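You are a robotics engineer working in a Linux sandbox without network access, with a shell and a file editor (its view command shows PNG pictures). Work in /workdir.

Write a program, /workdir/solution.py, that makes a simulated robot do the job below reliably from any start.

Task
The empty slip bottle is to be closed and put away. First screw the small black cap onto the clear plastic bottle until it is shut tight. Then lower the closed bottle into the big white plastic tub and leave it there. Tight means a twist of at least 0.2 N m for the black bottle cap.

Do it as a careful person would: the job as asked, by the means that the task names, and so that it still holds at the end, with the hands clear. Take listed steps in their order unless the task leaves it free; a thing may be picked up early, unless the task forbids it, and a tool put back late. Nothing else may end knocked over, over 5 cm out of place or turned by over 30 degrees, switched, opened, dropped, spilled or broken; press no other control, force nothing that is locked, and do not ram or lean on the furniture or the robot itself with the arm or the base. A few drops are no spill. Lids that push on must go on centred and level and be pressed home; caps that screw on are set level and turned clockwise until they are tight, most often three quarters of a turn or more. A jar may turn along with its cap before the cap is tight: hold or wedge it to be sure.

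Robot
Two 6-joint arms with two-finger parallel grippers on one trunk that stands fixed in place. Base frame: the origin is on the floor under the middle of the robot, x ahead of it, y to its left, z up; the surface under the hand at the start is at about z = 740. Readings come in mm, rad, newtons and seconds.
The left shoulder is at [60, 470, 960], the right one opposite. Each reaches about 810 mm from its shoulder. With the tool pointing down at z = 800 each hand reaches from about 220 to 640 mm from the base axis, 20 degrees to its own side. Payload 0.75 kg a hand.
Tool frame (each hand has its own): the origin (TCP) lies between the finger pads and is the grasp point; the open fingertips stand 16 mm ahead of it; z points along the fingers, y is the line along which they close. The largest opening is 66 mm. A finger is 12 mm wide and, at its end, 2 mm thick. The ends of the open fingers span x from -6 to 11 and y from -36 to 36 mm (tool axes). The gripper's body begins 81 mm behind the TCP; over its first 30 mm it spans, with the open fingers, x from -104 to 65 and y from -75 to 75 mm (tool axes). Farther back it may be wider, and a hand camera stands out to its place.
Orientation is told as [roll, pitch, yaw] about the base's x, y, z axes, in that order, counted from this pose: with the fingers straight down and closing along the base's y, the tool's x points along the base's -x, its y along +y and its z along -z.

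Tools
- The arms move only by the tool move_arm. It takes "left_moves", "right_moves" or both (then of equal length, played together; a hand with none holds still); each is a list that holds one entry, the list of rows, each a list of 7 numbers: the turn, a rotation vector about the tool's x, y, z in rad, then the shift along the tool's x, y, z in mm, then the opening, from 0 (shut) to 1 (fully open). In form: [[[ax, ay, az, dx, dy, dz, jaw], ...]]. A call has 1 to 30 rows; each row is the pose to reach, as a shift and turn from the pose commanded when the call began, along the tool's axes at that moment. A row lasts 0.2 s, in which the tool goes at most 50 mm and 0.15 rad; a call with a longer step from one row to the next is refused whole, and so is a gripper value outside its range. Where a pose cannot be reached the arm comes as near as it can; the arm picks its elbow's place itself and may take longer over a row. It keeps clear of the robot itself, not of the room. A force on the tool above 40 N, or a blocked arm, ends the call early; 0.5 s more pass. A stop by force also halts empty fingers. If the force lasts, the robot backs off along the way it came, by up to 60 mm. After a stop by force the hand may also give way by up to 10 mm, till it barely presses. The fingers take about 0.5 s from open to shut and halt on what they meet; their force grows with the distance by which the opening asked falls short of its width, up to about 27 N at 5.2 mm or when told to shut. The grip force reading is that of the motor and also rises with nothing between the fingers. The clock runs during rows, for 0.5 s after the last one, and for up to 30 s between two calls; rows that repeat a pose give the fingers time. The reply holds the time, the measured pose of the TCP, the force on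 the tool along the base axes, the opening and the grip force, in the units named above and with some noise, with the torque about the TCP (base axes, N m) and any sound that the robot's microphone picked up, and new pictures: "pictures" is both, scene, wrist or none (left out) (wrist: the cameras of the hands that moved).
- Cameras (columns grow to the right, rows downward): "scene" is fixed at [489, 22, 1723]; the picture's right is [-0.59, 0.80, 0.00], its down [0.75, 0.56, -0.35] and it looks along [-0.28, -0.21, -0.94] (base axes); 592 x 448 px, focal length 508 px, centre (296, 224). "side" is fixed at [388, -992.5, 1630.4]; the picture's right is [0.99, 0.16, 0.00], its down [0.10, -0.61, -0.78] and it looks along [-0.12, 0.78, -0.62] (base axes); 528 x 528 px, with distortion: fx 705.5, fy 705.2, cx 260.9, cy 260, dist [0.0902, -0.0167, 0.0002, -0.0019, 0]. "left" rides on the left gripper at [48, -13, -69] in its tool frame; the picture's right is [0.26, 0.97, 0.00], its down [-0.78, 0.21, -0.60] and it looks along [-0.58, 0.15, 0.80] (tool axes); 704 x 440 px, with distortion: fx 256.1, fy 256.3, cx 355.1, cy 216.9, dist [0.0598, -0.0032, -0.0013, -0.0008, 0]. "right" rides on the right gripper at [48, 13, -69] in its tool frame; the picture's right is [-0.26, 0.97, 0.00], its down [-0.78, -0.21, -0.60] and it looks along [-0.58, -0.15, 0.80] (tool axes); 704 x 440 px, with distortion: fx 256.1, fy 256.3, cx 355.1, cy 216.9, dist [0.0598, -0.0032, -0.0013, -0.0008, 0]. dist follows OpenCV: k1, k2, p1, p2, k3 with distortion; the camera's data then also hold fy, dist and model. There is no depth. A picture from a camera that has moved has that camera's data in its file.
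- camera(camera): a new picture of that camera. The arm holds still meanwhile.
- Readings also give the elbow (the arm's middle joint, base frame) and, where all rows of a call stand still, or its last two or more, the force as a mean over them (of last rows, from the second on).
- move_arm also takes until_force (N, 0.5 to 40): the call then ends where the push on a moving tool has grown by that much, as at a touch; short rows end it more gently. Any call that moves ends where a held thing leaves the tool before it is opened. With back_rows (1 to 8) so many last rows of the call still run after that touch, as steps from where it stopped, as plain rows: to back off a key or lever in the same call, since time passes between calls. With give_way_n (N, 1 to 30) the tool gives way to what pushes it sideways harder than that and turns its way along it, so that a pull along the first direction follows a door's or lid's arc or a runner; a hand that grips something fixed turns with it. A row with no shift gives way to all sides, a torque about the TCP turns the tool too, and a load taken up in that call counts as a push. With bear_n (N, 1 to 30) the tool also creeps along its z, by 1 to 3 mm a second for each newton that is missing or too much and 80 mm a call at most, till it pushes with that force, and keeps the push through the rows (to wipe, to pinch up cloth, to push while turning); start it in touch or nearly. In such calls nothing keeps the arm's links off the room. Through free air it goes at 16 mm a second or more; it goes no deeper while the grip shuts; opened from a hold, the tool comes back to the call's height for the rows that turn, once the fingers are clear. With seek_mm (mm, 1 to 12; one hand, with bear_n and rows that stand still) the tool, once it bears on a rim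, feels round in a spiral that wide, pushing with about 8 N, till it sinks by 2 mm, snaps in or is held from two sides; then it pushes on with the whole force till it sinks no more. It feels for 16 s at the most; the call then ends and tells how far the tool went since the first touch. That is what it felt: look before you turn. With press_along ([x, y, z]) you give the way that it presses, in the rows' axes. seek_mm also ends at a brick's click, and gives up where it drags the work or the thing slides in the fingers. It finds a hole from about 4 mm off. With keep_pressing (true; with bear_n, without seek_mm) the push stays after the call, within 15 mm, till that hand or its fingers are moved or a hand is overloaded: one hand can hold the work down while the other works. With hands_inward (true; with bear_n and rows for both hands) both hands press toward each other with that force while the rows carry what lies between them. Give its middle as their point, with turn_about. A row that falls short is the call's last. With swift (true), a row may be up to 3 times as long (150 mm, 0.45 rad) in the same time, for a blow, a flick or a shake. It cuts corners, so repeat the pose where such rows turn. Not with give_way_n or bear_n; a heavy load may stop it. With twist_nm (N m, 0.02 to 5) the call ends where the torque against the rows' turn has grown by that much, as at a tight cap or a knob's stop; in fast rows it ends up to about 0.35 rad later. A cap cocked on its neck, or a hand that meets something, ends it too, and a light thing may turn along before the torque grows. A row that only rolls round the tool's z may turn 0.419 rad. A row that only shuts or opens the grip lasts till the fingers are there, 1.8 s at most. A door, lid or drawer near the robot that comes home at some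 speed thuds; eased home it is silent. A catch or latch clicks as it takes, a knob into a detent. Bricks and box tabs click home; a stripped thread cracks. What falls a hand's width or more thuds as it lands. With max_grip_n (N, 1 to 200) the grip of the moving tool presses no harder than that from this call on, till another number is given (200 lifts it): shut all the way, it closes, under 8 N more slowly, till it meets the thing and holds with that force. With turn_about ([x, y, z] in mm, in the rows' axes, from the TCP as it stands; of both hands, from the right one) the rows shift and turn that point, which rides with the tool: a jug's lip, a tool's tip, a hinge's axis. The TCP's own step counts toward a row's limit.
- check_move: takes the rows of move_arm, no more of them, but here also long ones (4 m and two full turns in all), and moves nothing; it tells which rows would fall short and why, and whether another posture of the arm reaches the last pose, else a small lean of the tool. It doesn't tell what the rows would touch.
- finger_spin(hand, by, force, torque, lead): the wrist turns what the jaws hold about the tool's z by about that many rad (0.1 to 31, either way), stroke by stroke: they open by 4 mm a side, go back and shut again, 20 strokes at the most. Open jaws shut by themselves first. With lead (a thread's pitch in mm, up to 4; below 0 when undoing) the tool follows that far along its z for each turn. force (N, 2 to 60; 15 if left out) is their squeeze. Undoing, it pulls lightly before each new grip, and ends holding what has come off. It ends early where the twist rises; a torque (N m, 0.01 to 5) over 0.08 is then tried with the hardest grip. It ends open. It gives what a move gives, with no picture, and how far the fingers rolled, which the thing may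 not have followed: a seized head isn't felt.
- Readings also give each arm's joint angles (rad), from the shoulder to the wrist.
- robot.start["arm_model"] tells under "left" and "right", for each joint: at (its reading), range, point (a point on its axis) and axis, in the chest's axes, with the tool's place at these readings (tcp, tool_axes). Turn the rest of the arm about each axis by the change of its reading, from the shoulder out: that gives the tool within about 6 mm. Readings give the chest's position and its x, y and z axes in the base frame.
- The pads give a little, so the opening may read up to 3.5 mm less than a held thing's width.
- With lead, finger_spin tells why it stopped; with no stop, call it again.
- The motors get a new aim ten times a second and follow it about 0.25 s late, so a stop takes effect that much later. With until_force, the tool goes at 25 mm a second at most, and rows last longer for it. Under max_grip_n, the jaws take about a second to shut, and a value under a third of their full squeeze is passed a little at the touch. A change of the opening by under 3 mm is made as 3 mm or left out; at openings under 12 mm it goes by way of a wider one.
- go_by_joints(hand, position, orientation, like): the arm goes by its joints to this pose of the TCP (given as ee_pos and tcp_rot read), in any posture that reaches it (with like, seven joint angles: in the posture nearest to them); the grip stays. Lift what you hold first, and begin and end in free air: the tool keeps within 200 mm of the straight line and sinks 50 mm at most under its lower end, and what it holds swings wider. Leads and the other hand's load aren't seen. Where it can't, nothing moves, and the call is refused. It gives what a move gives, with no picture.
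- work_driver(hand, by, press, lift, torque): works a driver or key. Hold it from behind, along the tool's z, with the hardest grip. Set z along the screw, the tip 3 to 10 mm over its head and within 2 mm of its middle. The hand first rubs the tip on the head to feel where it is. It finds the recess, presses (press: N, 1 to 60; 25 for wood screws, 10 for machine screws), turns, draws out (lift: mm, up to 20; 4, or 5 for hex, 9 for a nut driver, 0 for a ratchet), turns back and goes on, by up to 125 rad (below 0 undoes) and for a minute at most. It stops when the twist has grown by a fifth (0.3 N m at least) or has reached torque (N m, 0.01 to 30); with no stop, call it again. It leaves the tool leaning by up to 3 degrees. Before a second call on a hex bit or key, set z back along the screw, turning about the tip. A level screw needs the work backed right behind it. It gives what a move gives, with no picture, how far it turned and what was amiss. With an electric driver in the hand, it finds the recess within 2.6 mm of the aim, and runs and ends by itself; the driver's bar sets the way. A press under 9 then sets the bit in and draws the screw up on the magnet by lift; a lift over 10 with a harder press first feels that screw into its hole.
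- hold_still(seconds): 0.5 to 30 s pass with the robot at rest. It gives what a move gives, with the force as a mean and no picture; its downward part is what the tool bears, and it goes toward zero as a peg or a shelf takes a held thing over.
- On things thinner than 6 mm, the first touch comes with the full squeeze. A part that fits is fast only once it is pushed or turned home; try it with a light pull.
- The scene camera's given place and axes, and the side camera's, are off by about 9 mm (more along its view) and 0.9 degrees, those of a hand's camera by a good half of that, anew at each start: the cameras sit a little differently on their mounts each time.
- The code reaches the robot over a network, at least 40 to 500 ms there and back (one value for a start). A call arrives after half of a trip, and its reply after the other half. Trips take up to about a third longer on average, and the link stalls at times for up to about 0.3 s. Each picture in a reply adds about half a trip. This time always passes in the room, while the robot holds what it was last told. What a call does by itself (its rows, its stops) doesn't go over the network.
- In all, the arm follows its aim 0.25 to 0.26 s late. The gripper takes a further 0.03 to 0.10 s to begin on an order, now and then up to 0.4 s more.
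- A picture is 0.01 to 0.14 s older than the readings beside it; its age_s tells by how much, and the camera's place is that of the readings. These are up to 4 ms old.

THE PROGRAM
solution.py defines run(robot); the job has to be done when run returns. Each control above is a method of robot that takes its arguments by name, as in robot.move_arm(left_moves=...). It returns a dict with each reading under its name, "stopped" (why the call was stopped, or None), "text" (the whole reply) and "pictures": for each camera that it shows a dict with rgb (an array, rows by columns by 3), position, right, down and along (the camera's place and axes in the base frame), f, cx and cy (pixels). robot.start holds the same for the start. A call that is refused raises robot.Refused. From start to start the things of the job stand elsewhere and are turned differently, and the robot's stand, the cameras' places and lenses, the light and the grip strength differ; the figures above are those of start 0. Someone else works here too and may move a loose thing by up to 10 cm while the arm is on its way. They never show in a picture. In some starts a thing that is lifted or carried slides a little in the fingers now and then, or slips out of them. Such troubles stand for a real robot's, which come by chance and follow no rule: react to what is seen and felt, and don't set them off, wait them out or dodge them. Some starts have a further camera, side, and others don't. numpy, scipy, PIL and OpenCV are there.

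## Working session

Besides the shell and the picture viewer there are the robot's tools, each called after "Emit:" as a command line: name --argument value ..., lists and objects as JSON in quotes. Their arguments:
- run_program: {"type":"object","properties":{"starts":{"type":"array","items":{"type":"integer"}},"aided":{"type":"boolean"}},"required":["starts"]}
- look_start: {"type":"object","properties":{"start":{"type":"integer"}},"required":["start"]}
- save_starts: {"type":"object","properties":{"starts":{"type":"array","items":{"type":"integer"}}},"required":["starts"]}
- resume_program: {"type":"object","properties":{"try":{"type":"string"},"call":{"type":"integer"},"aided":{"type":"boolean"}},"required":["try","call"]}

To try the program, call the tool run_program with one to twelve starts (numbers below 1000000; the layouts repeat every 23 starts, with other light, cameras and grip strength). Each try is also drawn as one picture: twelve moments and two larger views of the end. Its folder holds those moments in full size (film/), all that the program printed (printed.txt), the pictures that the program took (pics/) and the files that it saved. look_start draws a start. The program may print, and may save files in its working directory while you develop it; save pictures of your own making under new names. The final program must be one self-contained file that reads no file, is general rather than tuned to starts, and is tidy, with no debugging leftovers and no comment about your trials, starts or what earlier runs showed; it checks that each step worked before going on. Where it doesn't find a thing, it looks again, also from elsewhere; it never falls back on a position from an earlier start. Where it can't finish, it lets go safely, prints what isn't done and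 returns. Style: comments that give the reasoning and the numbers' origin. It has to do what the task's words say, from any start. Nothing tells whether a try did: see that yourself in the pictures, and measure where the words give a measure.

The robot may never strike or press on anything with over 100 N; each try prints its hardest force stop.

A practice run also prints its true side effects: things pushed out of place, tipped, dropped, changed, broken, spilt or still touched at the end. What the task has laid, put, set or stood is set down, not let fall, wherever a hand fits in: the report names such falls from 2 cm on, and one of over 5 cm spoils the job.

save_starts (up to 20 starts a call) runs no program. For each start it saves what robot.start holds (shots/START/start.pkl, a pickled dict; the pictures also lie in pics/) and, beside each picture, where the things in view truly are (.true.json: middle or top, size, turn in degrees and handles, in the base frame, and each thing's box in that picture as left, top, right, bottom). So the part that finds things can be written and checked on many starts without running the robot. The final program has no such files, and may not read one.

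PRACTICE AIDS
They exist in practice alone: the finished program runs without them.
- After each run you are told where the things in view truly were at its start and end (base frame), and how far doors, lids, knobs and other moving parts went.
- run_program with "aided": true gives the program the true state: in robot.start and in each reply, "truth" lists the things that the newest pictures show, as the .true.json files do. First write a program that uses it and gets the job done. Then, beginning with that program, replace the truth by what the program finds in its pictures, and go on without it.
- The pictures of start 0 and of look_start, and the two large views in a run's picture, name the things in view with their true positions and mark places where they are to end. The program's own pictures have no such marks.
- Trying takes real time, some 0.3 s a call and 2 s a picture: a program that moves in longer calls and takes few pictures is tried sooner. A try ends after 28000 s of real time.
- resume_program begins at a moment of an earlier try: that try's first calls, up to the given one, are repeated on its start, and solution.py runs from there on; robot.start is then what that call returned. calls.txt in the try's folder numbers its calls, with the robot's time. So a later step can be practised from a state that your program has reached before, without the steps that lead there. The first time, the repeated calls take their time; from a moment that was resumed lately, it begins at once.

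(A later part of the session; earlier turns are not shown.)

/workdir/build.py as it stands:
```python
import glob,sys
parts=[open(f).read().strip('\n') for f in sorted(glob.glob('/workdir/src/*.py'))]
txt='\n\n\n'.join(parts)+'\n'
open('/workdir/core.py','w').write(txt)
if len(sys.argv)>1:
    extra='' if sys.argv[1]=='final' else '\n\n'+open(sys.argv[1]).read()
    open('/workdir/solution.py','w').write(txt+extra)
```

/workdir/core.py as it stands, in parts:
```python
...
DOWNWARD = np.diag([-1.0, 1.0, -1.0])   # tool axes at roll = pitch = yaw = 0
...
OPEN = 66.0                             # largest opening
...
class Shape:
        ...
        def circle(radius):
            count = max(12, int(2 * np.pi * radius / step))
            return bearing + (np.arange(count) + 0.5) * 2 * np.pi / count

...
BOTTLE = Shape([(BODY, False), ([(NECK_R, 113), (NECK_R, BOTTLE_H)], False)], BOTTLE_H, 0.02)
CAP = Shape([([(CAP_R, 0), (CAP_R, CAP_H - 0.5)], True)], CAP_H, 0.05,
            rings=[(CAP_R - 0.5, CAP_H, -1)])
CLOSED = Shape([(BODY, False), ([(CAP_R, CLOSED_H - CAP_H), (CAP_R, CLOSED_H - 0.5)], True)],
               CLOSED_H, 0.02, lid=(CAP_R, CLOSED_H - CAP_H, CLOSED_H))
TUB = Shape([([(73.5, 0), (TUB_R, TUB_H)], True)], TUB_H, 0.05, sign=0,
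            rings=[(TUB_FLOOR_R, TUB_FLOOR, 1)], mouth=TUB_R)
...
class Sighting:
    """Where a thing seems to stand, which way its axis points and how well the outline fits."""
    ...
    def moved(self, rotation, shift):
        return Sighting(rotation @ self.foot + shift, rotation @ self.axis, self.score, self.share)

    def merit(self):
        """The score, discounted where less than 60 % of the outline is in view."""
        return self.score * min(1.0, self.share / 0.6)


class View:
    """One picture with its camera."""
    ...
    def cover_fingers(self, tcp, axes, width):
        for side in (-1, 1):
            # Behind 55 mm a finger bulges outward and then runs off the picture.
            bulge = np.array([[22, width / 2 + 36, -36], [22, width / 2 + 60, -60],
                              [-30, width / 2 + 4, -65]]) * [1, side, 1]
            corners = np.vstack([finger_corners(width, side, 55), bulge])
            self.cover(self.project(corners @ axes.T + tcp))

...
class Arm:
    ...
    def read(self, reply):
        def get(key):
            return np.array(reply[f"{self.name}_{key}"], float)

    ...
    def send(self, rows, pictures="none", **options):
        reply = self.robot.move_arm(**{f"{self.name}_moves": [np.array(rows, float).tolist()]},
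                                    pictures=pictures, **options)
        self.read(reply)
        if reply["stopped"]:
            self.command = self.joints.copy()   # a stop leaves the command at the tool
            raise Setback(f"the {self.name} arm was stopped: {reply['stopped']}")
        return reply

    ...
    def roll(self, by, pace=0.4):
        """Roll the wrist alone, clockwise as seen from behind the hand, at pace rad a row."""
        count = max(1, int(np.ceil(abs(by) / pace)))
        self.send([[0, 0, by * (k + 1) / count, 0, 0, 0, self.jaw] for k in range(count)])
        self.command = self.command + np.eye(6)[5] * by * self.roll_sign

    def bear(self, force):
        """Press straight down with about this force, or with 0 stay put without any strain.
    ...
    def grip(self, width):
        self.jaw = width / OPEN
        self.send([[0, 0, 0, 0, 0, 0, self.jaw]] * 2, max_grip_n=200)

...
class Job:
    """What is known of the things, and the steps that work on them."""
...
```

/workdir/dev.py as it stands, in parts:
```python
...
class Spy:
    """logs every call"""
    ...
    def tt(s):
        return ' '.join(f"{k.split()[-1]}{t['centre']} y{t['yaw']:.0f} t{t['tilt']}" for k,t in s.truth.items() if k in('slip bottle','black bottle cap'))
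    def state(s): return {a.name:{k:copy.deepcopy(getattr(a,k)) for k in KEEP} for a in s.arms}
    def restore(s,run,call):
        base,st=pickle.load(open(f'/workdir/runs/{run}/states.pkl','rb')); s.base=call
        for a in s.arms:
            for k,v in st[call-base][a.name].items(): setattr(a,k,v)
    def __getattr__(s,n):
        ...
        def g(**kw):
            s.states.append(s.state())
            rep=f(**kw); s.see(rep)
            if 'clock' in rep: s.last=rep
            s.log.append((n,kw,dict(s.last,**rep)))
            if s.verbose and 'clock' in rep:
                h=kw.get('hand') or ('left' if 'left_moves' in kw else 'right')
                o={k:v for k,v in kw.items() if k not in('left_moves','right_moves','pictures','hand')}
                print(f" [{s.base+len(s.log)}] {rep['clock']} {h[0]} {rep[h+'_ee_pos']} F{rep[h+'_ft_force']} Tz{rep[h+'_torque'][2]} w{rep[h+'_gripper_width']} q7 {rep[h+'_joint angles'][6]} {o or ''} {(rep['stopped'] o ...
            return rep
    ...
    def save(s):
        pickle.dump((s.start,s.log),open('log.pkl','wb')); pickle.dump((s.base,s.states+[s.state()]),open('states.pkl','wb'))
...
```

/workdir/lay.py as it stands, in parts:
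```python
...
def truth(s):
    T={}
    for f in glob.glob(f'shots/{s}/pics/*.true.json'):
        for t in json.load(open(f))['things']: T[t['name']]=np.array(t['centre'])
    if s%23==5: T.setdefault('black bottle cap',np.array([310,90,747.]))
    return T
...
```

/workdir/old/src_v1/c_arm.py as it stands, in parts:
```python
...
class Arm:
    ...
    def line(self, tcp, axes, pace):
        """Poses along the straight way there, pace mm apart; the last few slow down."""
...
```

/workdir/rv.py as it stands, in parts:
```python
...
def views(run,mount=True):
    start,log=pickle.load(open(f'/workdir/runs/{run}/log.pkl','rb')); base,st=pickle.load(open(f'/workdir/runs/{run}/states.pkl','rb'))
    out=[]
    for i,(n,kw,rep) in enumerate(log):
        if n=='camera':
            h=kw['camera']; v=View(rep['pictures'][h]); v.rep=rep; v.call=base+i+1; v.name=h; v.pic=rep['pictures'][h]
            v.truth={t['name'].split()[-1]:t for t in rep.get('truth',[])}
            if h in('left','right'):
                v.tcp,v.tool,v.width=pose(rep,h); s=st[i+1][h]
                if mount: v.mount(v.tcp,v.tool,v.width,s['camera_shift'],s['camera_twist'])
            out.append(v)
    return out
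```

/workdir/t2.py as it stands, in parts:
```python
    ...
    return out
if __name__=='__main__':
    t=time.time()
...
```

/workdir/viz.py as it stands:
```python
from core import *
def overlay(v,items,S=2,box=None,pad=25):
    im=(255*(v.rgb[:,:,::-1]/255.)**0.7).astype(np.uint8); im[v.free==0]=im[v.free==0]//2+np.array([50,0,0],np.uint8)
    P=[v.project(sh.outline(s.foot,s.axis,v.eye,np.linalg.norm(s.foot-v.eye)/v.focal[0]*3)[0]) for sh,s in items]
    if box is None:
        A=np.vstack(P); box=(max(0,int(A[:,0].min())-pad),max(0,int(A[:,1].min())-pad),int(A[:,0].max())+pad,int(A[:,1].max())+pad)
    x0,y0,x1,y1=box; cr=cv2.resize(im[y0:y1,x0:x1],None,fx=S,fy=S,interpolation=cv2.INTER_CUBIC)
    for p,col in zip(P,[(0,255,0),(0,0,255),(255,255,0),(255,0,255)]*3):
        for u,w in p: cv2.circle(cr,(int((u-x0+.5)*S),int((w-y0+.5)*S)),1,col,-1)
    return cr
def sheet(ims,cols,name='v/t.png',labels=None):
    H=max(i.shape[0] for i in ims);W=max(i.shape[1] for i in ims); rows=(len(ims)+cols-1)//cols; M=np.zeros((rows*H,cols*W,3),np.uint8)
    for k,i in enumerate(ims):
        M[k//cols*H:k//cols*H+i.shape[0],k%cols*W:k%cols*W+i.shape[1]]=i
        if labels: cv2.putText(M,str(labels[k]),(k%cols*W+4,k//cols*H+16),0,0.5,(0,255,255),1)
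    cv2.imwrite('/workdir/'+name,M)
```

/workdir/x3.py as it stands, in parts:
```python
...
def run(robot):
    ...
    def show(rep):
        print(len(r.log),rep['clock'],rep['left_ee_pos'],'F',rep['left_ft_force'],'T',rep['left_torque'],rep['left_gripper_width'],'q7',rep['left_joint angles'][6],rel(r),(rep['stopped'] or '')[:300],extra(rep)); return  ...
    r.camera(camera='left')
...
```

View /workdir/runs/012_start18/film.png

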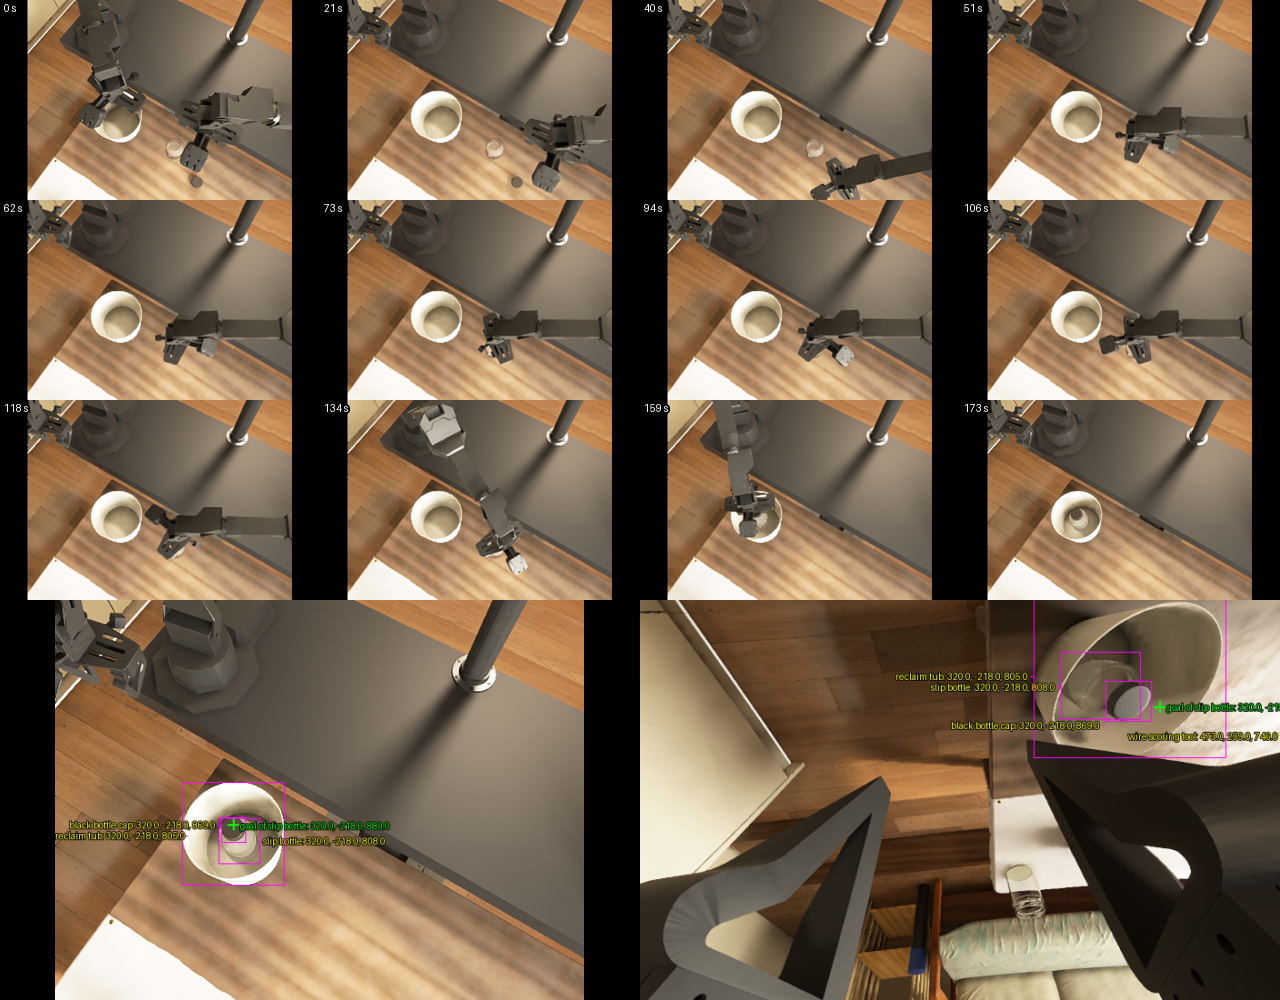

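```bash
cd /workdir && grep -v -E '^  \[[0-9]+\] roll|  cal ' runs/012_start3/printed.txt | sed -e 's/leads.*//' | cut -c1-200 | head -120
```

```text
[6] survey {'BOT': [448.0, -11.0], 'TUB': [404.0, -239.0], 'CAP': [352.0, 145.0]} [('bottle', [443.0, -17.0]), ('tub', [407.0, -242.0]), ('cap', [360.0, 140.0])]
[6] t=6.5 put_aside ['BOT'] {}
[6] t=6.5 take ['right', 'BOT', 0.26, 0] {}
[6] t=6.5 reach_for ['right', 'BOT', 0.26, 0] {}
  [9] r spot BOT [445.9 -23.1 736.9] tool [ 44.    0.3 190.9] tilt [-2.  15.6] s0.76/0.83 skew [-0.4 -2.4] tcp [434.7 -26.  932.5] rel -63 bot [443.0, -17.0, 804.0] y-27 t0 cap [360.0, 140.0, 747.0] t
  [11] r spot BOT [447.  -21.5 734.5] tool [ 31.6   0.  159.1] tilt [-0.  15.2] s0.83/1.00 skew [-0.  -2.7] tcp [439.4 -30.5 896.3] rel -63 bot [443.0, -17.0, 804.0] y-27 t0 cap [360.0, 140.0, 747.0] 
  [13] r spot BOT [447.2 -21.6 735.2] tool [ 31.1   1.1 129.1] tilt [ 0.  14.8] s0.80/1.00 skew [ 0.2 -2.7] tcp [445.9 -24.9 868. ] rel -63 bot [443.0, -17.0, 804.0] y-27 t0 cap [360.0, 140.0, 747.0] 
  [14] grip r 0 -> 33.0 32.5N
  [16] load BOT tool [ 32.2   0.4 129.2] tilt [ 0.1 14.9] s0.81/0.81 w33.0
  [18] load BOT tool [ 31.8   0.6 127. ] tilt [-0.4 14.5] s0.86/0.81 w33.0
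[18] t=44.0 set_down [[327.0, 8.0, 735.24]] {}
  [19] sink True miss [2.2 0.3 1.7] F [-0.8 -3.  13.4]
  [20] bear 0 F [ 3.5  6.5 -0.5] tcp [328.4   7.7 868.2] 
  [21] grip r 66.0 -> 66.0 0.0N
  [23] r spot BOT [329.7   8.4 736.3] tool [ 33.8   2.7 172.2] tilt [-0.7 15.6] s0.83/0.97 skew [ 0.2 -2.6] tcp [324.1  -4.8 911.2] rel -79 bot [325.0, 15.0, 804.0] y-11 t0 cap [360.0, 140.0, 747.0] t
[23] t=53.2 set_cap [] {}
[23] t=53.2 take ['left', 'CAP'] {'roll': np.float64(0.5000000000000027)}
[23] t=53.2 reach_for ['left', 'CAP', 0.0, 0.5] {}
  [27] l spot BOT [335.5  20.2 740.3] tool [ -17.6 -134.5  183.6] tilt [3.3 3.1] s0.85/0.76 skew [ 2.2 -4.2] tcp [350.8 146.  930.1] rel -79 bot [325.0, 15.0, 804.0] y-11 t0 cap [360.0, 140.0, 747.0] 
  [27] l spot CAP [358.6 147.1 740.5] tool [  3.6  -7.4 189.6] tilt [3.4 3.2] s0.82/1.00 skew [ 2.2 -4.3] tcp [350.8 146.  930.1] rel -79 bot [325.0, 15.0, 804.0] y-11 t0 cap [360.0, 140.0, 747.0] t0
  [29] l spot BOT [338.9  20.4 740.2] tool [ -27.  -124.4  107.6] tilt [ 0.6 -0.4] s0.96/0.28 skew [ 2.7 -4.1] tcp [355.  145.4 849.3] rel -79 bot [325.0, 15.0, 804.0] y-11 t0 cap [360.0, 140.0, 747.0
  [29] l spot CAP [359.8 147.8 742.4] tool [ -4.4   2.9 106.9] tilt [ 0.5 -0.4] s0.85/1.00 skew [ 2.6 -4. ] tcp [355.  145.4 849.3] rel -79 bot [325.0, 15.0, 804.0] y-11 t0 cap [360.0, 140.0, 747.0] t
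  [31] l spot BOT None tcp [357.5 146.4 792.5] rel -79 bot [325.0, 15.0, 804.0] y-11 t0 cap [360.0, 140.0, 747.0] t0
  [31] l spot CAP [360.5 148.2 742.1] tool [-3.5  2.4 50.3] tilt [ 0.4 -1.6] s0.84/1.00 skew [ 3.3 -3.1] tcp [357.5 146.4 792.5] rel -79 bot [325.0, 15.0, 804.0] y-11 t0 cap [360.0, 140.0, 747.0] t0
  [33] l spot BOT None tcp [360.8 147.1 761.9] rel -79 bot [325.0, 15.0, 804.0] y-11 t0 cap [360.0, 140.0, 747.0] t0
  [33] l spot CAP [361.8 147.6 741.9] tool [-0.9  1.1 20. ] tilt [-0.9 -0.3] s0.89/1.00 skew [ 2.7 -2.5] tcp [360.8 147.1 761.9] rel -79 bot [325.0, 15.0, 804.0] y-11 t0 cap [360.0, 140.0, 747.0] t0
  [34] grip l 0 -> 38.9 32.5N
  [36] load CAP tool [-1.2  0.2 19.5] tilt [-1.4 -0.4] s0.94/0.74 w38.9
  [40] load CAP tool [-1.2  0.6 19.9] tilt [-1.6  1.7] s0.94/0.75 w38.9
  [40] l spot BOT [325.8  23.2 740.5] tool [-13.   17.4 190.3] tilt [-1.9 -1.9] s0.94/0.64 skew [ 1.1 -4.6] tcp [338.   18.9 931.6] rel 45 bot [325.0, 15.0, 804.0] y-11 t0 cap [337.0, 11.0, 917.0] t3
  [42] load CAP tool [-1.2  0.6 19.9] tilt [-1.4  1.8] s0.97/0.74 w38.9
  [42] l spot BOT [326.2  24.2 741.4] tool [ -3.9   0.7 171.5] tilt [-0.5 -0.3] s0.93/0.67 skew [ 1.1 -4.7] tcp [326.2  21.1 912.9] rel 45 bot [325.0, 15.0, 804.0] y-11 t0 cap [325.0, 14.0, 898.0] t2
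  [44] load CAP tool [-1.2  0.6 19.9] tilt [-1.4  1.8] s0.97/0.74 w38.9
  [44] l spot BOT [326.6  23.8 741.9] tool [ -1.5   0.5 165.3] tilt [ 0.1 -0. ] s0.94/0.67 skew [ 1.1 -4.7] tcp [327.6  22.5 907.2] rel 45 bot [325.0, 15.0, 804.0] y-11 t0 cap [326.0, 15.0, 892.0] t2
  [46] load CAP tool [-1.2  0.6 19.9] tilt [-1.2  1.8] s0.95/0.75 w38.9
  [46] l spot BOT [326.4  23.6 742.1] tool [ -0.6   0.  153.1] tilt [0.3 0.1] s0.94/0.63 skew [ 0.9 -4.5] tcp [327.4  23.  895.2] rel 45 bot [325.0, 15.0, 804.0] y-11 t0 cap [326.0, 16.0, 880.0] t2
  [47] sink True miss [ 0.6 -2.5 -0.7] F [  9.3 -13.8  14.7]
  [48] bear 12.0 F [ 4.7 -7.2 16.1] tcp [327.3  19.9 883. ] 
  [49] load CAP tool [-1.4  0.5 19.8] tilt [-1.1  0.2] s0.95/0.76 w38.9
  [49] l spot BOT [327.3  21.6 741.9] tool [ -3.1   2.7 141.1] tilt [-1.2 -0.6] s0.98/0.51 skew [ 0.9 -4.9] tcp [327.3  20.  883. ] rel 45 bot [325.0, 13.0, 804.0] y-11 t0 cap [326.0, 13.0, 868.0] t1
[49] t=103.7 run_down [] {}
  [60] bear 0 F [-8.4 14.3 -3.5] tcp [326.8  20.2 880.3] 
  [61] grip l 66.0 -> 65.8 0.1N
[62] t=120.4 tighten [] {}
[62] t=120.4 reach_for ['left', 'CLO'] {'roll': 2.8}
  [66] l spot CLO [325.2  18.2 742.3] tool [  3.2  -0.9 201.2] tilt [ 0.6 -0.1] s0.94/1.00 skew [ 0.7 -4.4] tcp [325.8  21.8 943.5] rel 109 bot [325.0, 10.0, 804.0] y-34 t0 cap [325.0, 10.0, 865.0] t0
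  [68] l spot CLO [325.4  18.9 742.4] tool [  0.   -0.8 165.8] tilt [0. 0.] s0.94/1.00 skew [ 0.7 -4.4] tcp [324.7  18.7 908.2] rel 109 bot [325.0, 10.0, 804.0] y-34 t0 cap [325.0, 10.0, 865.0] t0
  [70] l spot CLO [326.   18.6 742.3] tool [  0.8   1.4 137.3] tilt [-0.4  0.1] s0.92/1.00 skew [ 0.7 -4.4] tcp [326.3  19.3 879.6] rel 109 bot [325.0, 10.0, 804.0] y-34 t0 cap [325.0, 10.0, 865.0] t0
  [71] grip l 0 -> 38.3 32.4N
  [72] bear 21.0 F [-3.4  4.8 17.7] tcp [325.9  19.8 878.8] 
  [80] bear 21.0 F [-6.  10.4 15.8] tcp [327.6  19.8 878.1] 
  [88] bear 25.0 F [-2.2  4.6 21.8] tcp [326.7  18.4 877.9] 
  [96] bear 25.0 F [ 4.4 -6.6 25.8] tcp [328.6  19.2 877.4] 
  [104] bear 0 F [  5.9 -10.2   2.1] tcp [328.4  18.1 877.5] 
  [105] grip l 66.0 -> 66.0 0.1N
twist 0.27 N m, cap at 118.0 mm, tilt 2.8
[107] t=183.1 reach_for ['left', 'CLO'] {'roll': 2.8}
  [110] l spot CLO [328.8  17.6 740.8] tool [ -4.    4.8 196.3] tilt [-1.2 -0.9] s0.88/1.00 skew [ 0.3 -4.2] tcp [329.5  16.7 937.2] rel 56 bot [329.0, 10.0, 804.0] y62 t0 cap [329.0, 10.0, 865.0] t0
  [112] l spot CLO [329.4  17.9 741.6] tool [ -0.8  -0.9 165.3] tilt [-0.1 -0.2] s0.87/1.00 skew [ 0.2 -4.1] tcp [328.4  17.4 906.9] rel 56 bot [329.0, 10.0, 804.0] y62 t0 cap [329.0, 10.0, 865.0] t0
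  [114] l spot CLO [330.3  18.5 741.8] tool [  1.5  -0.6 136.3] tilt [-0.4  0.4] s0.92/1.00 skew [ 0.7 -4.3] tcp [328.8  18.6 878.1] rel 56 bot [329.0, 10.0, 804.0] y62 t0 cap [329.0, 10.0, 865.0] t0
  [115] grip l 0 -> 38.3 32.3N
  [116] bear 21.0 F [ 6.7 -9.8 21.8] tcp [329.3  19.2 875. ] 
  [124] bear 21.0 F [-2.3  3.8 18.7] tcp [331.4  21.2 874.3] 
  [132] bear 25.0 F [-5.6  8.7 20.9] tcp [332.9  22.1 873.7] 
  [140] bear 25.0 F [-4.4  6.2 21.8] tcp [335.4  24.2 872.9] 
  [148] bear 0 F [-2.3  3.4 -0.4] tcp [338.8  26.6 873.6] 
  [149] grip l 66.0 -> 66.0 0.1N
twist 0.30 N m, cap at 124.8 mm, tilt 4.8
[151] t=244.7 reach_for ['left', 'CLO'] {'roll': 2.8}
  [155] l spot CLO [338.1  27.2 740.9] tool [-10.3 -10.5 206.6] tilt [ 0.2 -0.8] s0.91/1.00 skew [ 0.2 -4. ] tcp [329.9  18.  947.6] rel 55 bot [339.0, 19.0, 804.0] y112 t0 cap [339.0, 19.0, 865.0] t0
  [157] l spot CLO [339.3  26.9 741.4] tool [ -1.    1.4 165.3] tilt [-0.1 -0.3] s0.85/1.00 skew [-0. -4.] tcp [340.6  26.9 906.7] rel 55 bot [339.0, 19.0, 804.0] y112 t0 cap [339.0, 19.0, 865.0] t0
  [159] l spot CLO [339.7  27.3 741.4] tool [ -0.2   0.9 137.8] tilt [-0.  -0.1] s0.83/1.00 skew [ 0.2 -3.9] tcp [340.5  27.4 879.2] rel 55 bot [339.0, 19.0, 804.0] y112 t0 cap [339.0, 19.0, 865.0] t0
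  [160] grip l 0 -> 38.5 32.9N
  [161] bear 21.0 F [-0.1  1.  19.6] tcp [340.4  27.7 878.5] 
  [169] bear 21.0 F [  9.6 -14.1  26.7] tcp [342.   29.9 877.4] 
  [177] bear 25.0 F [ 4.8 -7.3 27.4] tcp [342.1  30.6 876.8] 
  [185] bear 25.0 F [-2.4  2.8 24. ] tcp [342.4  32.3 875.6] 
  [193] bear 0 F [  6.3 -10.4   0.5] tcp [343.5  34.1 875.7] 
  [194] grip l 66.0 -> 66.0 0.0N
twist 0.30 N m, cap at 117.7 mm, tilt 2.3
[196] t=307.3 reach_for ['left', 'CLO'] {'roll': 2.8}
  [200] l spot CLO [342.7  35.5 741.3] tool [ -5.9  -1.  202.9] tilt [-0.8  0.5] s0.95/1.00 skew [ 0.9 -4.4] tcp [340.6  27.3 944.2] rel 54 bot [343.0, 27.0, 804.0] y165 t0 cap [343.0, 27.0, 865.0] t0
  [202] l spot CLO [343.7  35.1 741.9] tool [  0.8  -1.7 164.8] tilt [-0.   0.2] s0.95/1.00 skew [ 0.9 -4.4] tcp [341.9  35.  906.7] rel 54 bot [343.0, 27.0, 804.0] y165 t0 cap [343.0, 27.0, 865.0] t0
  [204] l spot CLO [343.9  35.2 742. ] tool [  1.3  -1.5 136.2] tilt [ 0.4 -0. ] s0.91/1.00 skew [ 0.8 -4.3] tcp [343.1  36.3 878.3] rel 54 bot [343.0, 27.0, 804.0] y165 t0 cap [343.0, 27.0, 865.0] t0
  [205] grip l 0 -> 38.5 33.5N
  [206] bear 21.0 F [-0.1  0.4 19.7] tcp [343.4  36.8 876.9] 
  [214] bear 21.0 F [  9.2 -13.1  25.5] tcp [343.8  37.8 876.6] 
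  [222] bear 25.0 F [ 12.1 -16.3  28.4] tcp [343.7  39.3 876.4] 
  [230] bear 25.0 F [ 3.6 -4.7 25.6] tcp [344.5  41.6 874.9] 
  [238] bear 0 F [ 12.  -17.1   5.1] tcp [345.8  43.1 874.5] 
  [239] grip l 66.0 -> 66.0 0.1N
twist 0.30 N m, cap at 117.6 mm, tilt 2.0
[241] t=369.6 stow [] {}
[241] t=369.6 take ['right', 'CLO', 0.17, 0] {}
[241] t=369.6 reach_for ['right', 'CLO', 0.17, 0] {}
  [246] r spot CLO [350.9  28.5 736.1] tool [ 25.3  -8.4 203.1] tilt [-0.   9.6] s0.93/1.00 skew [ 0.4 -2.7] tcp [339.   24.8 940.5] rel 53 bot [347.0, 34.0, 804.0] y-144 t0 cap [347.0, 34.0, 865.0] t
  [248] r spot CLO [350.9  28.3 736.9] tool [ 24.8  -3.6 164.7] tilt [-0.4 10.1] s0.90/1.00 skew [ 0.3 -2.8] tcp [344.5  26.5 903.4] rel 53 bot [347.0, 34.0, 804.0] y-144 t0 cap [347.0, 34.0, 865.0] t
  [250] r spot CLO [350.6  28.1 737.7] tool [ 23.   -1.2 135.2] tilt [ 0.1 10.1] s0.81/1.00 skew [ 0.3 -2.6] tcp [349.3  27.6 874.8] rel 53 bot [347.0, 34.0, 804.0] y-144 t0 cap [347.0, 34.0, 865.0] t
  [251] grip r 0 -> 38.1 33.3N
  [253] load CLO tool [ 23.2  -1.3 135.4] tilt [ 0.4 10.2] s0.83/0.84 w38.1
Setback: the bottle did not come up with the hand
[254] t=395.8 set_down [[350.61, 28.06, 737.69]] {}
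  [255] sink True miss [ 1.5  2.1 -0.9] F [ 5.3  7.7 12.8]
  [256] bear 0 F [3.4 5.7 1.1] tcp [351.4  29.5 874.8] 
  [257] grip r 66.0 -> 66.0 0.1N
[265] survey {'CLO': [356.0, 42.0], 'TUB': [409.0, -234.0]} [('bottle', [349.0, 35.0]), ('tub', [407.0, -242.0]), ('cap', [349.0, 35.0])]
[265] t=414.0 stow [] {}
[265] t=414.0 take ['right', 'CLO', 0.26, 0] {}
[265] t=414.0 reach_for ['right', 'CLO', 0.26, 0] {}
  [268] r spot CLO [352.7  29.4 735.7] tool [ 42.8  -4.2 199.6] tilt [-0.1 14.6] s0.92/0.87 skew [ 0.2 -2.8] tcp [344.1  23.6 939.6] rel 53 bot [349.0, 35.0, 804.0] y-141 t0 cap [349.0, 35.0, 865.0] t
  [270] r spot CLO [353.1  29.6 736.6] tool [ 35.6   1.5 159.7] tilt [ 0.1 15.2] s0.84/0.92 skew [ 0.2 -2.7] tcp [350.8  21.8 900. ] rel 53 bot [349.0, 35.0, 804.0] y-141 t0 cap [349.0, 35.0, 865.0] t
  [272] r spot CLO [352.6  29.3 737.3] tool [ 36.5   4.2 133.6] tilt [-0.7 15.2] s0.80/0.89 skew [ 0.1 -2.5] tcp [354.7  27.8 875.9] rel 53 bot [349.0, 35.0, 804.0] y-141 t0 cap [349.0, 35.0, 865.0] t
  [274] r spot CLO [353.   29.3 737.2] tool [ 33.4   0.1 131.9] tilt [-0.4 15. ] s0.81/0.95 skew [ 0.3 -2.6] tcp [351.1  27.8 873.2] rel 53 bot [349.0, 35.0, 804.0] y-141 t0 cap [349.0, 35.0, 865.0] t
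  [275] grip r 0 -> 38.5 33.1N
  [277] load CLO tool [ 32.3  -1.7 131. ] tilt [ 0.7 14.8] s0.81/0.82 w38.5
  [280] load CLO tool [ 32.6  -1.3 131.6] tilt [ 0.5 15.1] s0.72/0.83 w38.5
  [280] r spot TUB [ 402.4 -247.5  736. ] tool [ 78.3  -1.7 287.3] tilt [-0.4 13.2] s0.52/0.53 skew [-1.5 -1.3] tcp [ 408.2 -238.2 1033.6] rel 53 bot [410.0, -236.0, 966.0] y-164 t2 cap [409.0, -234.0
  [282] load CLO tool [ 30.1  -0.7 132.6] tilt [ 0.1 14. ] s0.67/0.83 w38.5
  [282] r spot TUB [ 401.9 -248.   735.5] tool [ 70.3  -6.1 272.2] tilt [ 0.8 14.7] s0.51/0.50 skew [-2. -1.] tcp [ 399.  -247.5 1016.7] rel 53 bot [402.0, -243.0, 949.0] y-163 t2 cap [400.0, -243.0, 
  [284] load CLO tool [ 29.9  -0.5 132.9] tilt [-0.  13.9] s0.60/0.83 w38.5
```

```bash
cd /workdir && grep -E '^  \[[0-9]+\] roll' runs/012_start3/printed.txt | awk '{print $1,$3,$5}' | tr '\n' ';' | cut -c1-10; cat > tw.py <<'EOF'
import pickle,sys,numpy as np
from dev import rel
class R: pass
def table(run):
    start,log=pickle.load(open(f'runs/{run}/log.pkl','rb')); r=R(); r.truth={}; out=[]
    for i,(n,kw,rep) in enumerate(log):
        for t in rep.get('truth',[]): r.truth[t['name']]=t
        if n=='move_arm' and 'left_moves' in kw:
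            rows=np.array(kw['left_moves'][0])
            if rows[-1,6]==0 and rows[-1,2]>0.01 and np.abs(rows[-1,[0,1,3,4,5]]).max()==0:
                b=r.truth['slip bottle'];c=r.truth['black bottle cap']
                out.append((i+1,rep['left_joint angles'][6],rep['left_torque'][2],rep['left_ft_force'][2],np.hypot(*rep['left_ft_force'][:2]),(c['yaw']-b['yaw']+180)%360-180,b['yaw'],rep['left_torque'][0],rep['left_torque'][1],rep['clock']))
    return np.array(out)
if __name__=='__main__':
    import matplotlib; matplotlib.use('Agg'); import matplotlib.pyplot as P
    runs=sys.argv[1:]; f,ax=P.subplots(len(runs),1,figsize=(13,2.6*len(runs)),squeeze=False)
    for a,run in zip(ax[:,0],runs):
        T=table(run); rl=np.degrees(np.unwrap(np.radians(T[:,5]))); x=np.arange(len(T))
        a.plot(x,T[:,2],'b.-'); a.plot(x,T[:,3]/100,'g.-'); a.plot(x,(rl-rl[-1])/100,'r.-'); a.set_ylim(-.05,.55); a.grid(); a.set_title(f'{run} total {rl[0]-rl[-1]:.0f}',fontsize=8)
    P.tight_layout(); P.savefig('v/t.png',dpi=80)
EOF
python3 -c "import matplotlib" && python3 tw.py 012_start18 012_start3
```

```text
[50] 2.18 Traceback (most recent call last):
  File "<string>", line 1, in <module>
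    import matplotlib
ModuleNotFoundError: No module named 'matplotlib'
```

```bash
cd /workdir && python3 - <<'EOF'
s=open('tw.py').read()
s=s[:s.index("if __name__")]+'''if __name__=='__main__':
    import cv2
    runs=sys.argv[1:]; H=170; W=1250; im=np.full((H*len(runs),W,3),255,np.uint8)
    for k,run in enumerate(runs):
        T=table(run)
        if not len(T): continue
        rl=np.degrees(np.unwrap(np.radians(T[:,5]))); sx=min(20,(W-50)/len(T)); x=40+np.arange(len(T))*sx
        Y=lambda v:(k*H+H-20-np.clip(v,-.06,.55)*270).astype(int)
        for g in np.arange(0,.51,.1): cv2.line(im,(35,int(Y(g))),(W,int(Y(g))),(210,210,210)); cv2.putText(im,f'{g:.1f}',(2,int(Y(g))+4),0,.4,(0,0,0))
        for v,c in((T[:,2],(255,0,0)),(T[:,3]/100,(0,150,0)),((rl-rl[-1])/100,(0,0,255))):
            p=np.c_[x.astype(int),Y(v)]; cv2.polylines(im,[p],False,c,1,cv2.LINE_AA)
            for q in p: cv2.circle(im,tuple(int(u) for u in q),2,c,-1)
        cv2.putText(im,f'{run} total {rl[0]-rl[-1]:.0f}',(W-250,k*H+14),0,.45,(0,0,0))
    cv2.imwrite('v/t.png',im)
'''
open('tw.py','w').write(s)
EOF
python3 tw.py 012_start18 012_start3
```

```text
(no output)
```

View /workdir/v/t.png

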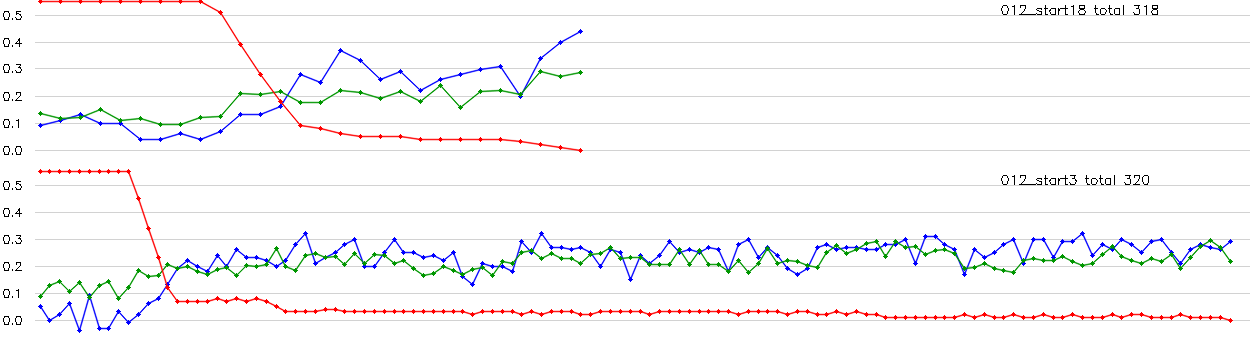

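```bash
cd /workdir
cat > x_tw.py <<'EOF'
import sys; sys.path.insert(0,'/workdir')
import dev
from dev import *
dev.KEEP=('command','leads','skew','lens','jaw')
def run(robot):
    r=Spy(robot,0); job=Job(r); r.arms=job.arms; a=job.left
    r.restore('012_start18',31); a.read(robot.start)
    def relang():
        b=r.truth['slip bottle']; c=r.truth['black bottle cap']; return (c['yaw']-b['yaw']+180)%360-180,b['yaw']
    def steps(n,by,lab):
        T=[];F=[];R=[];Y=[]
        for _ in range(n):
            a.roll(by,pace=0.1); T.append(a.twist); F.append(a.force); q=relang(); R.append(round(q[0])); Y.append(round(q[1]))
        F=np.array(F)
        print(lab,'T',np.round(np.array(T)*100).astype(int).tolist(),'mean %.3f'%np.mean(T[1:]),'Fz %.1f'%F[:,2].mean(),'|F|max %.0f'%np.linalg.norm(F,axis=1).max(),'rel',R,'yaw',Y[0],Y[-1],'z %.1f'%a.tcp[2],r.last.get('sound',''))
    try:
        steps(3,.3,'in')
        for f in(3,12,24):
            a.bear(f); steps(8,.15,f'cw{f}'); steps(8,-.15,f'ccw{f}')
        a.bear(12); steps(7,.6,'run')
        a.bear(0); a.grip(OPEN); steps(8,-.15,'airccw'); steps(8,.15,'aircw'); a.roll(-4.6); a.grip(0)
        for f,n in((20,12),(24,4),(28,4),(31,4),(34,4)):
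            a.bear(f); steps(n,.1,f'tight{f}')
        a.bear(28); steps(10,-.1,'undo')
    except Setback as e: print(e, r.last['text'][-900:])
    r.save()
EOF
python3 build.py x_tw.py
```

```text
(no output)
```

Emit:
resume_program --try "012_start18" --call 31 --aided true

```text
start 18: the program ran to its end; ended at 196 s after 126 calls; force stops 0; side effects: slip bottle/cap is still touched; picture: runs/013_start18/film.png
truly, at the start (base frame, mm): slip bottle middle [304.0, 11.0, 804.0], turned 85.0 degrees; reclaim tub middle [320.0, -218.0, 805.0], turned -88.0 degrees; black bottle cap middle [360.0, 140.0, 747.0], turned -90.0 degrees; wire scoring tool middle [473.0, 259.0, 746.0], turned -86.0 degrees
truly, at the end (base frame, mm): slip bottle middle [304.0, 10.0, 804.0], turned 55.0 degrees; reclaim tub middle [320.0, -218.0, 805.0], turned -88.0 degrees; black bottle cap middle [304.0, 10.0, 864.0], turned 24.0 degrees; wire scoring tool middle [473.0, 259.0, 746.0], turned -86.0 degrees; wooden spoon middle [512.0, 400.0, 747.0], turned -89.0 degrees; slip jar middle [729.0, -117.0, 806.0], turned -92.0 degrees
in T [8, 4, 8] mean 0.062 Fz 15.4 |F|max 24 rel [-54, -70, -87] yaw 85 84 z 875.3 
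cw3 T [6, 5, 6, 5, 4, 6, 6, 3] mean 0.051 Fz 3.4 |F|max 15 rel [-93, -100, -106, -108, -112, -117, -119, -121] yaw 82 50 z 875.2 
ccw3 T [-5, -9, -10, -7, -10, -6, -12, -8] mean -0.088 Fz 7.0 |F|max 9 rel [-115, -108, -101, -93, -85, -77, -69, -62] yaw 52 58 z 875.8 
cw12 T [8, 8, 10, 9, 5, 6, 11, 10] mean 0.084 Fz 14.8 |F|max 23 rel [-70, -79, -86, -95, -103, -111, -119, -127] yaw 58 55 z 875.0 
ccw12 T [-8, -10, -10, -9, -8, -7, -9, -8] mean -0.087 Fz 12.2 |F|max 17 rel [-119, -112, -103, -96, -87, -79, -71, -63] yaw 55 59 z 875.8 
cw24 T [9, 7, 7, 11, 8, 11, 12, 13] mean 0.099 Fz 24.4 |F|max 33 rel [-71, -80, -89, -96, -105, -114, -122, -130] yaw 59 57 z 875.0 
ccw24 T [-11, -13, -13, -8, -5, -5, -11, -10] mean -0.092 Fz 24.4 |F|max 27 rel [-122, -115, -106, -99, -90, -83, -74, -66] yaw 57 61 z 875.6 
run T [7, 7, 7, 13, 7, 7, 6] mean 0.077 Fz 14.3 |F|max 23 rel [-99, -131, -164, 163, 131, 96, 65] yaw 60 50 z 873.7 
airccw T [-4, -2, 0, 0, -1, -3, -5, 1] mean -0.016 Fz -0.9 |F|max 9 rel [65, 65, 65, 65, 65, 65, 65, 65] yaw 50 50 z 873.3 
aircw T [4, 6, 4, 5, 8, 6, 2, 5] mean 0.053 Fz -0.5 |F|max 14 rel [65, 65, 65, 65, 65, 65, 65, 65] yaw 50 50 z 874.2 
tight20 T [12, 5, 6, 8, 9, 6, 9, 9, 4, 10, 3, 6] mean 0.069 Fz 18.5 |F|max 23 rel [59, 54, 48, 43, 38, 32, 26, 21, 15, 10, 4, -2] yaw 50 48 z 873.4 
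tight24 T [4, 16, 20, 26] mean 0.207 Fz 25.3 |F|max 30 rel [-7, -12, -17, -21] yaw 48 46 z 872.9 
tight28 T [31, 35, 37, 37] mean 0.361 Fz 30.4 |F|max 38 rel [-24, -28, -30, -30] yaw 45 34 z 872.4 
tight31 T [41, 42, 44, 43] mean 0.433 Fz 31.8 |F|max 35 rel [-31, -31, -32, -31] yaw 31 15 z 871.8 
tight34 T [41, 39, 32, 41] mean 0.374 Fz 31.5 |F|max 37 rel [-32, -31, -31, -32] yaw 12 0 z 869.4 
undo T [-35, -34, -40, -32, -29, -32, -32, -33, -32, -35] mean -0.331 Fz 28.7 |F|max 38 rel [-31, -31, -31, -30, -31, -31, -31, -30, -31, -31] yaw 3 55 z 869.5
```

```bash
cd /workdir
cat > fv.py <<'EOF'
"""fv.py RUN call ... : overlay fits"""
from core import *
import pickle,sys
from viz import *
SH={'CAP':CAP,'BOT':BOTTLE,'CLO':CLOSED,'TUB':TUB}
_c={}
def load(run):
    if run not in _c: _c[run]=(pickle.load(open(f'runs/{run}/log.pkl','rb'))[1],pickle.load(open(f'runs/{run}/fits.pkl','rb')),pickle.load(open(f'runs/{run}/states.pkl','rb')))
    return _c[run]
def view(run,call):
    log,F,(base,st)=load(run); n,kw,rep=log[call-1-base]; h='left' if 'left_moves' in kw else 'right' if 'right_moves' in kw else kw['camera']
    v=View(rep['pictures'][h]); v.rep=rep; v.hand=h; fs=[f for f in F if f[0]==call]; v.truth={t['name'].split()[-1]:t for t in rep.get('truth',[])}
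    if h in('left','right'):
        s=st[call-1-base][h]; s2=st[call-base][h]; tcp=np.array(rep[h+'_ee_pos'],float); ax=s['skew']@Rotation.from_euler('xyz',rep[h+'_tcp_rot']).as_matrix()@DOWNWARD
        v.eye,v.axes=tcp+ax@s2['lens'][0],ax@s2['lens'][1]; v.cover_fingers(tcp,ax,rep[h+'_gripper_width']); v.tcp,v.tool=tcp,ax
    its=[]
    for f in fs:   # bring into this frame
        R=v.axes@f[3].T; its.append((SH[f[1]],Sighting(f[4],f[5],f[6],f[7]).moved(R,v.eye-R@f[2])))
    return v,its
def best(its):
    out={}
    for sh,s in its:
        if sh not in out or s.merit()>out[sh].merit(): out[sh]=s
    return list(out.items())
if __name__=='__main__':
    ims=[];L=[];run=None; S=1; box=(0,0,704,440)
    for a in sys.argv[1:]:
        if 'start' in a: run=a; continue
        if a[0]=='z': S=float(a[1:]); box=None; continue
        v,its=view(run,int(a)); its=best(its); ims.append(overlay(v,its,S,box)); L.append(f'{run[4:]}:{a} '+' '.join(f'{s.score:.2f}' for _,s in its))
    sheet(ims,max(1,min(len(ims),1450//max(i.shape[1] for i in ims))),labels=L)
EOF
python3 build.py wrap.py; python3 fv.py 012_start3 280 286 292 012_start18 22
```

```text
(no output)
```

View /workdir/v/t.png

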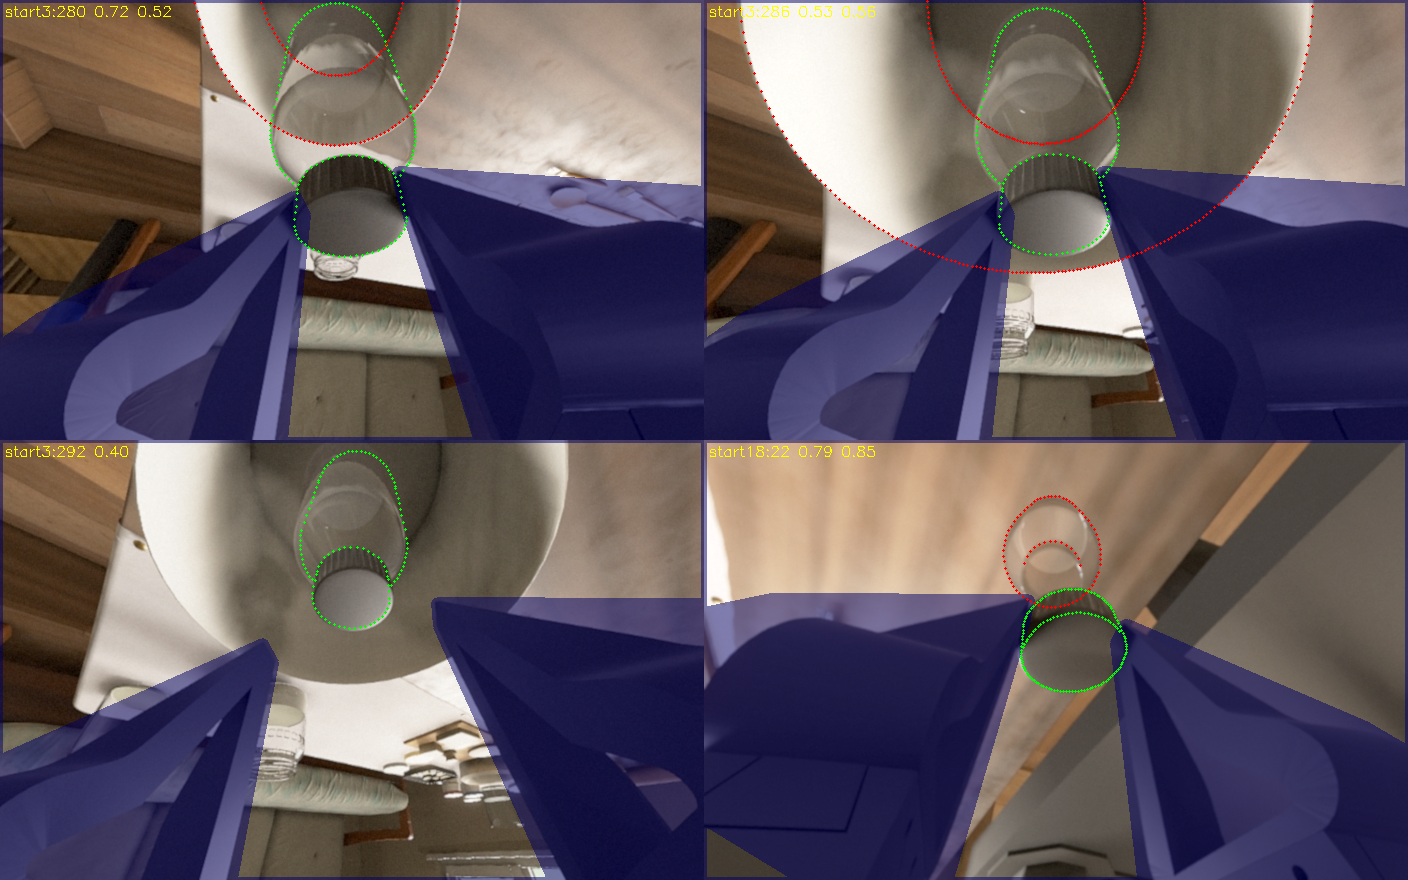

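```bash
cd /workdir && cat > z1.py <<'EOF'
from fv import *
ims=[];L=[]
for run,c in(('012_start18',18),('012_start18',22),('012_start18',28),('012_start3',36),('012_start3',40),('012_start3',46)):
    v,its=view(run,c); its=[i for i in its if i[0] is CAP]
    ims.append(overlay(v,its,3,(290,130,450,270))); L.append(f'{run} {c}')
sheet(ims,3,labels=L)
EOF
python3 z1.py
```

```text
(no output)
```

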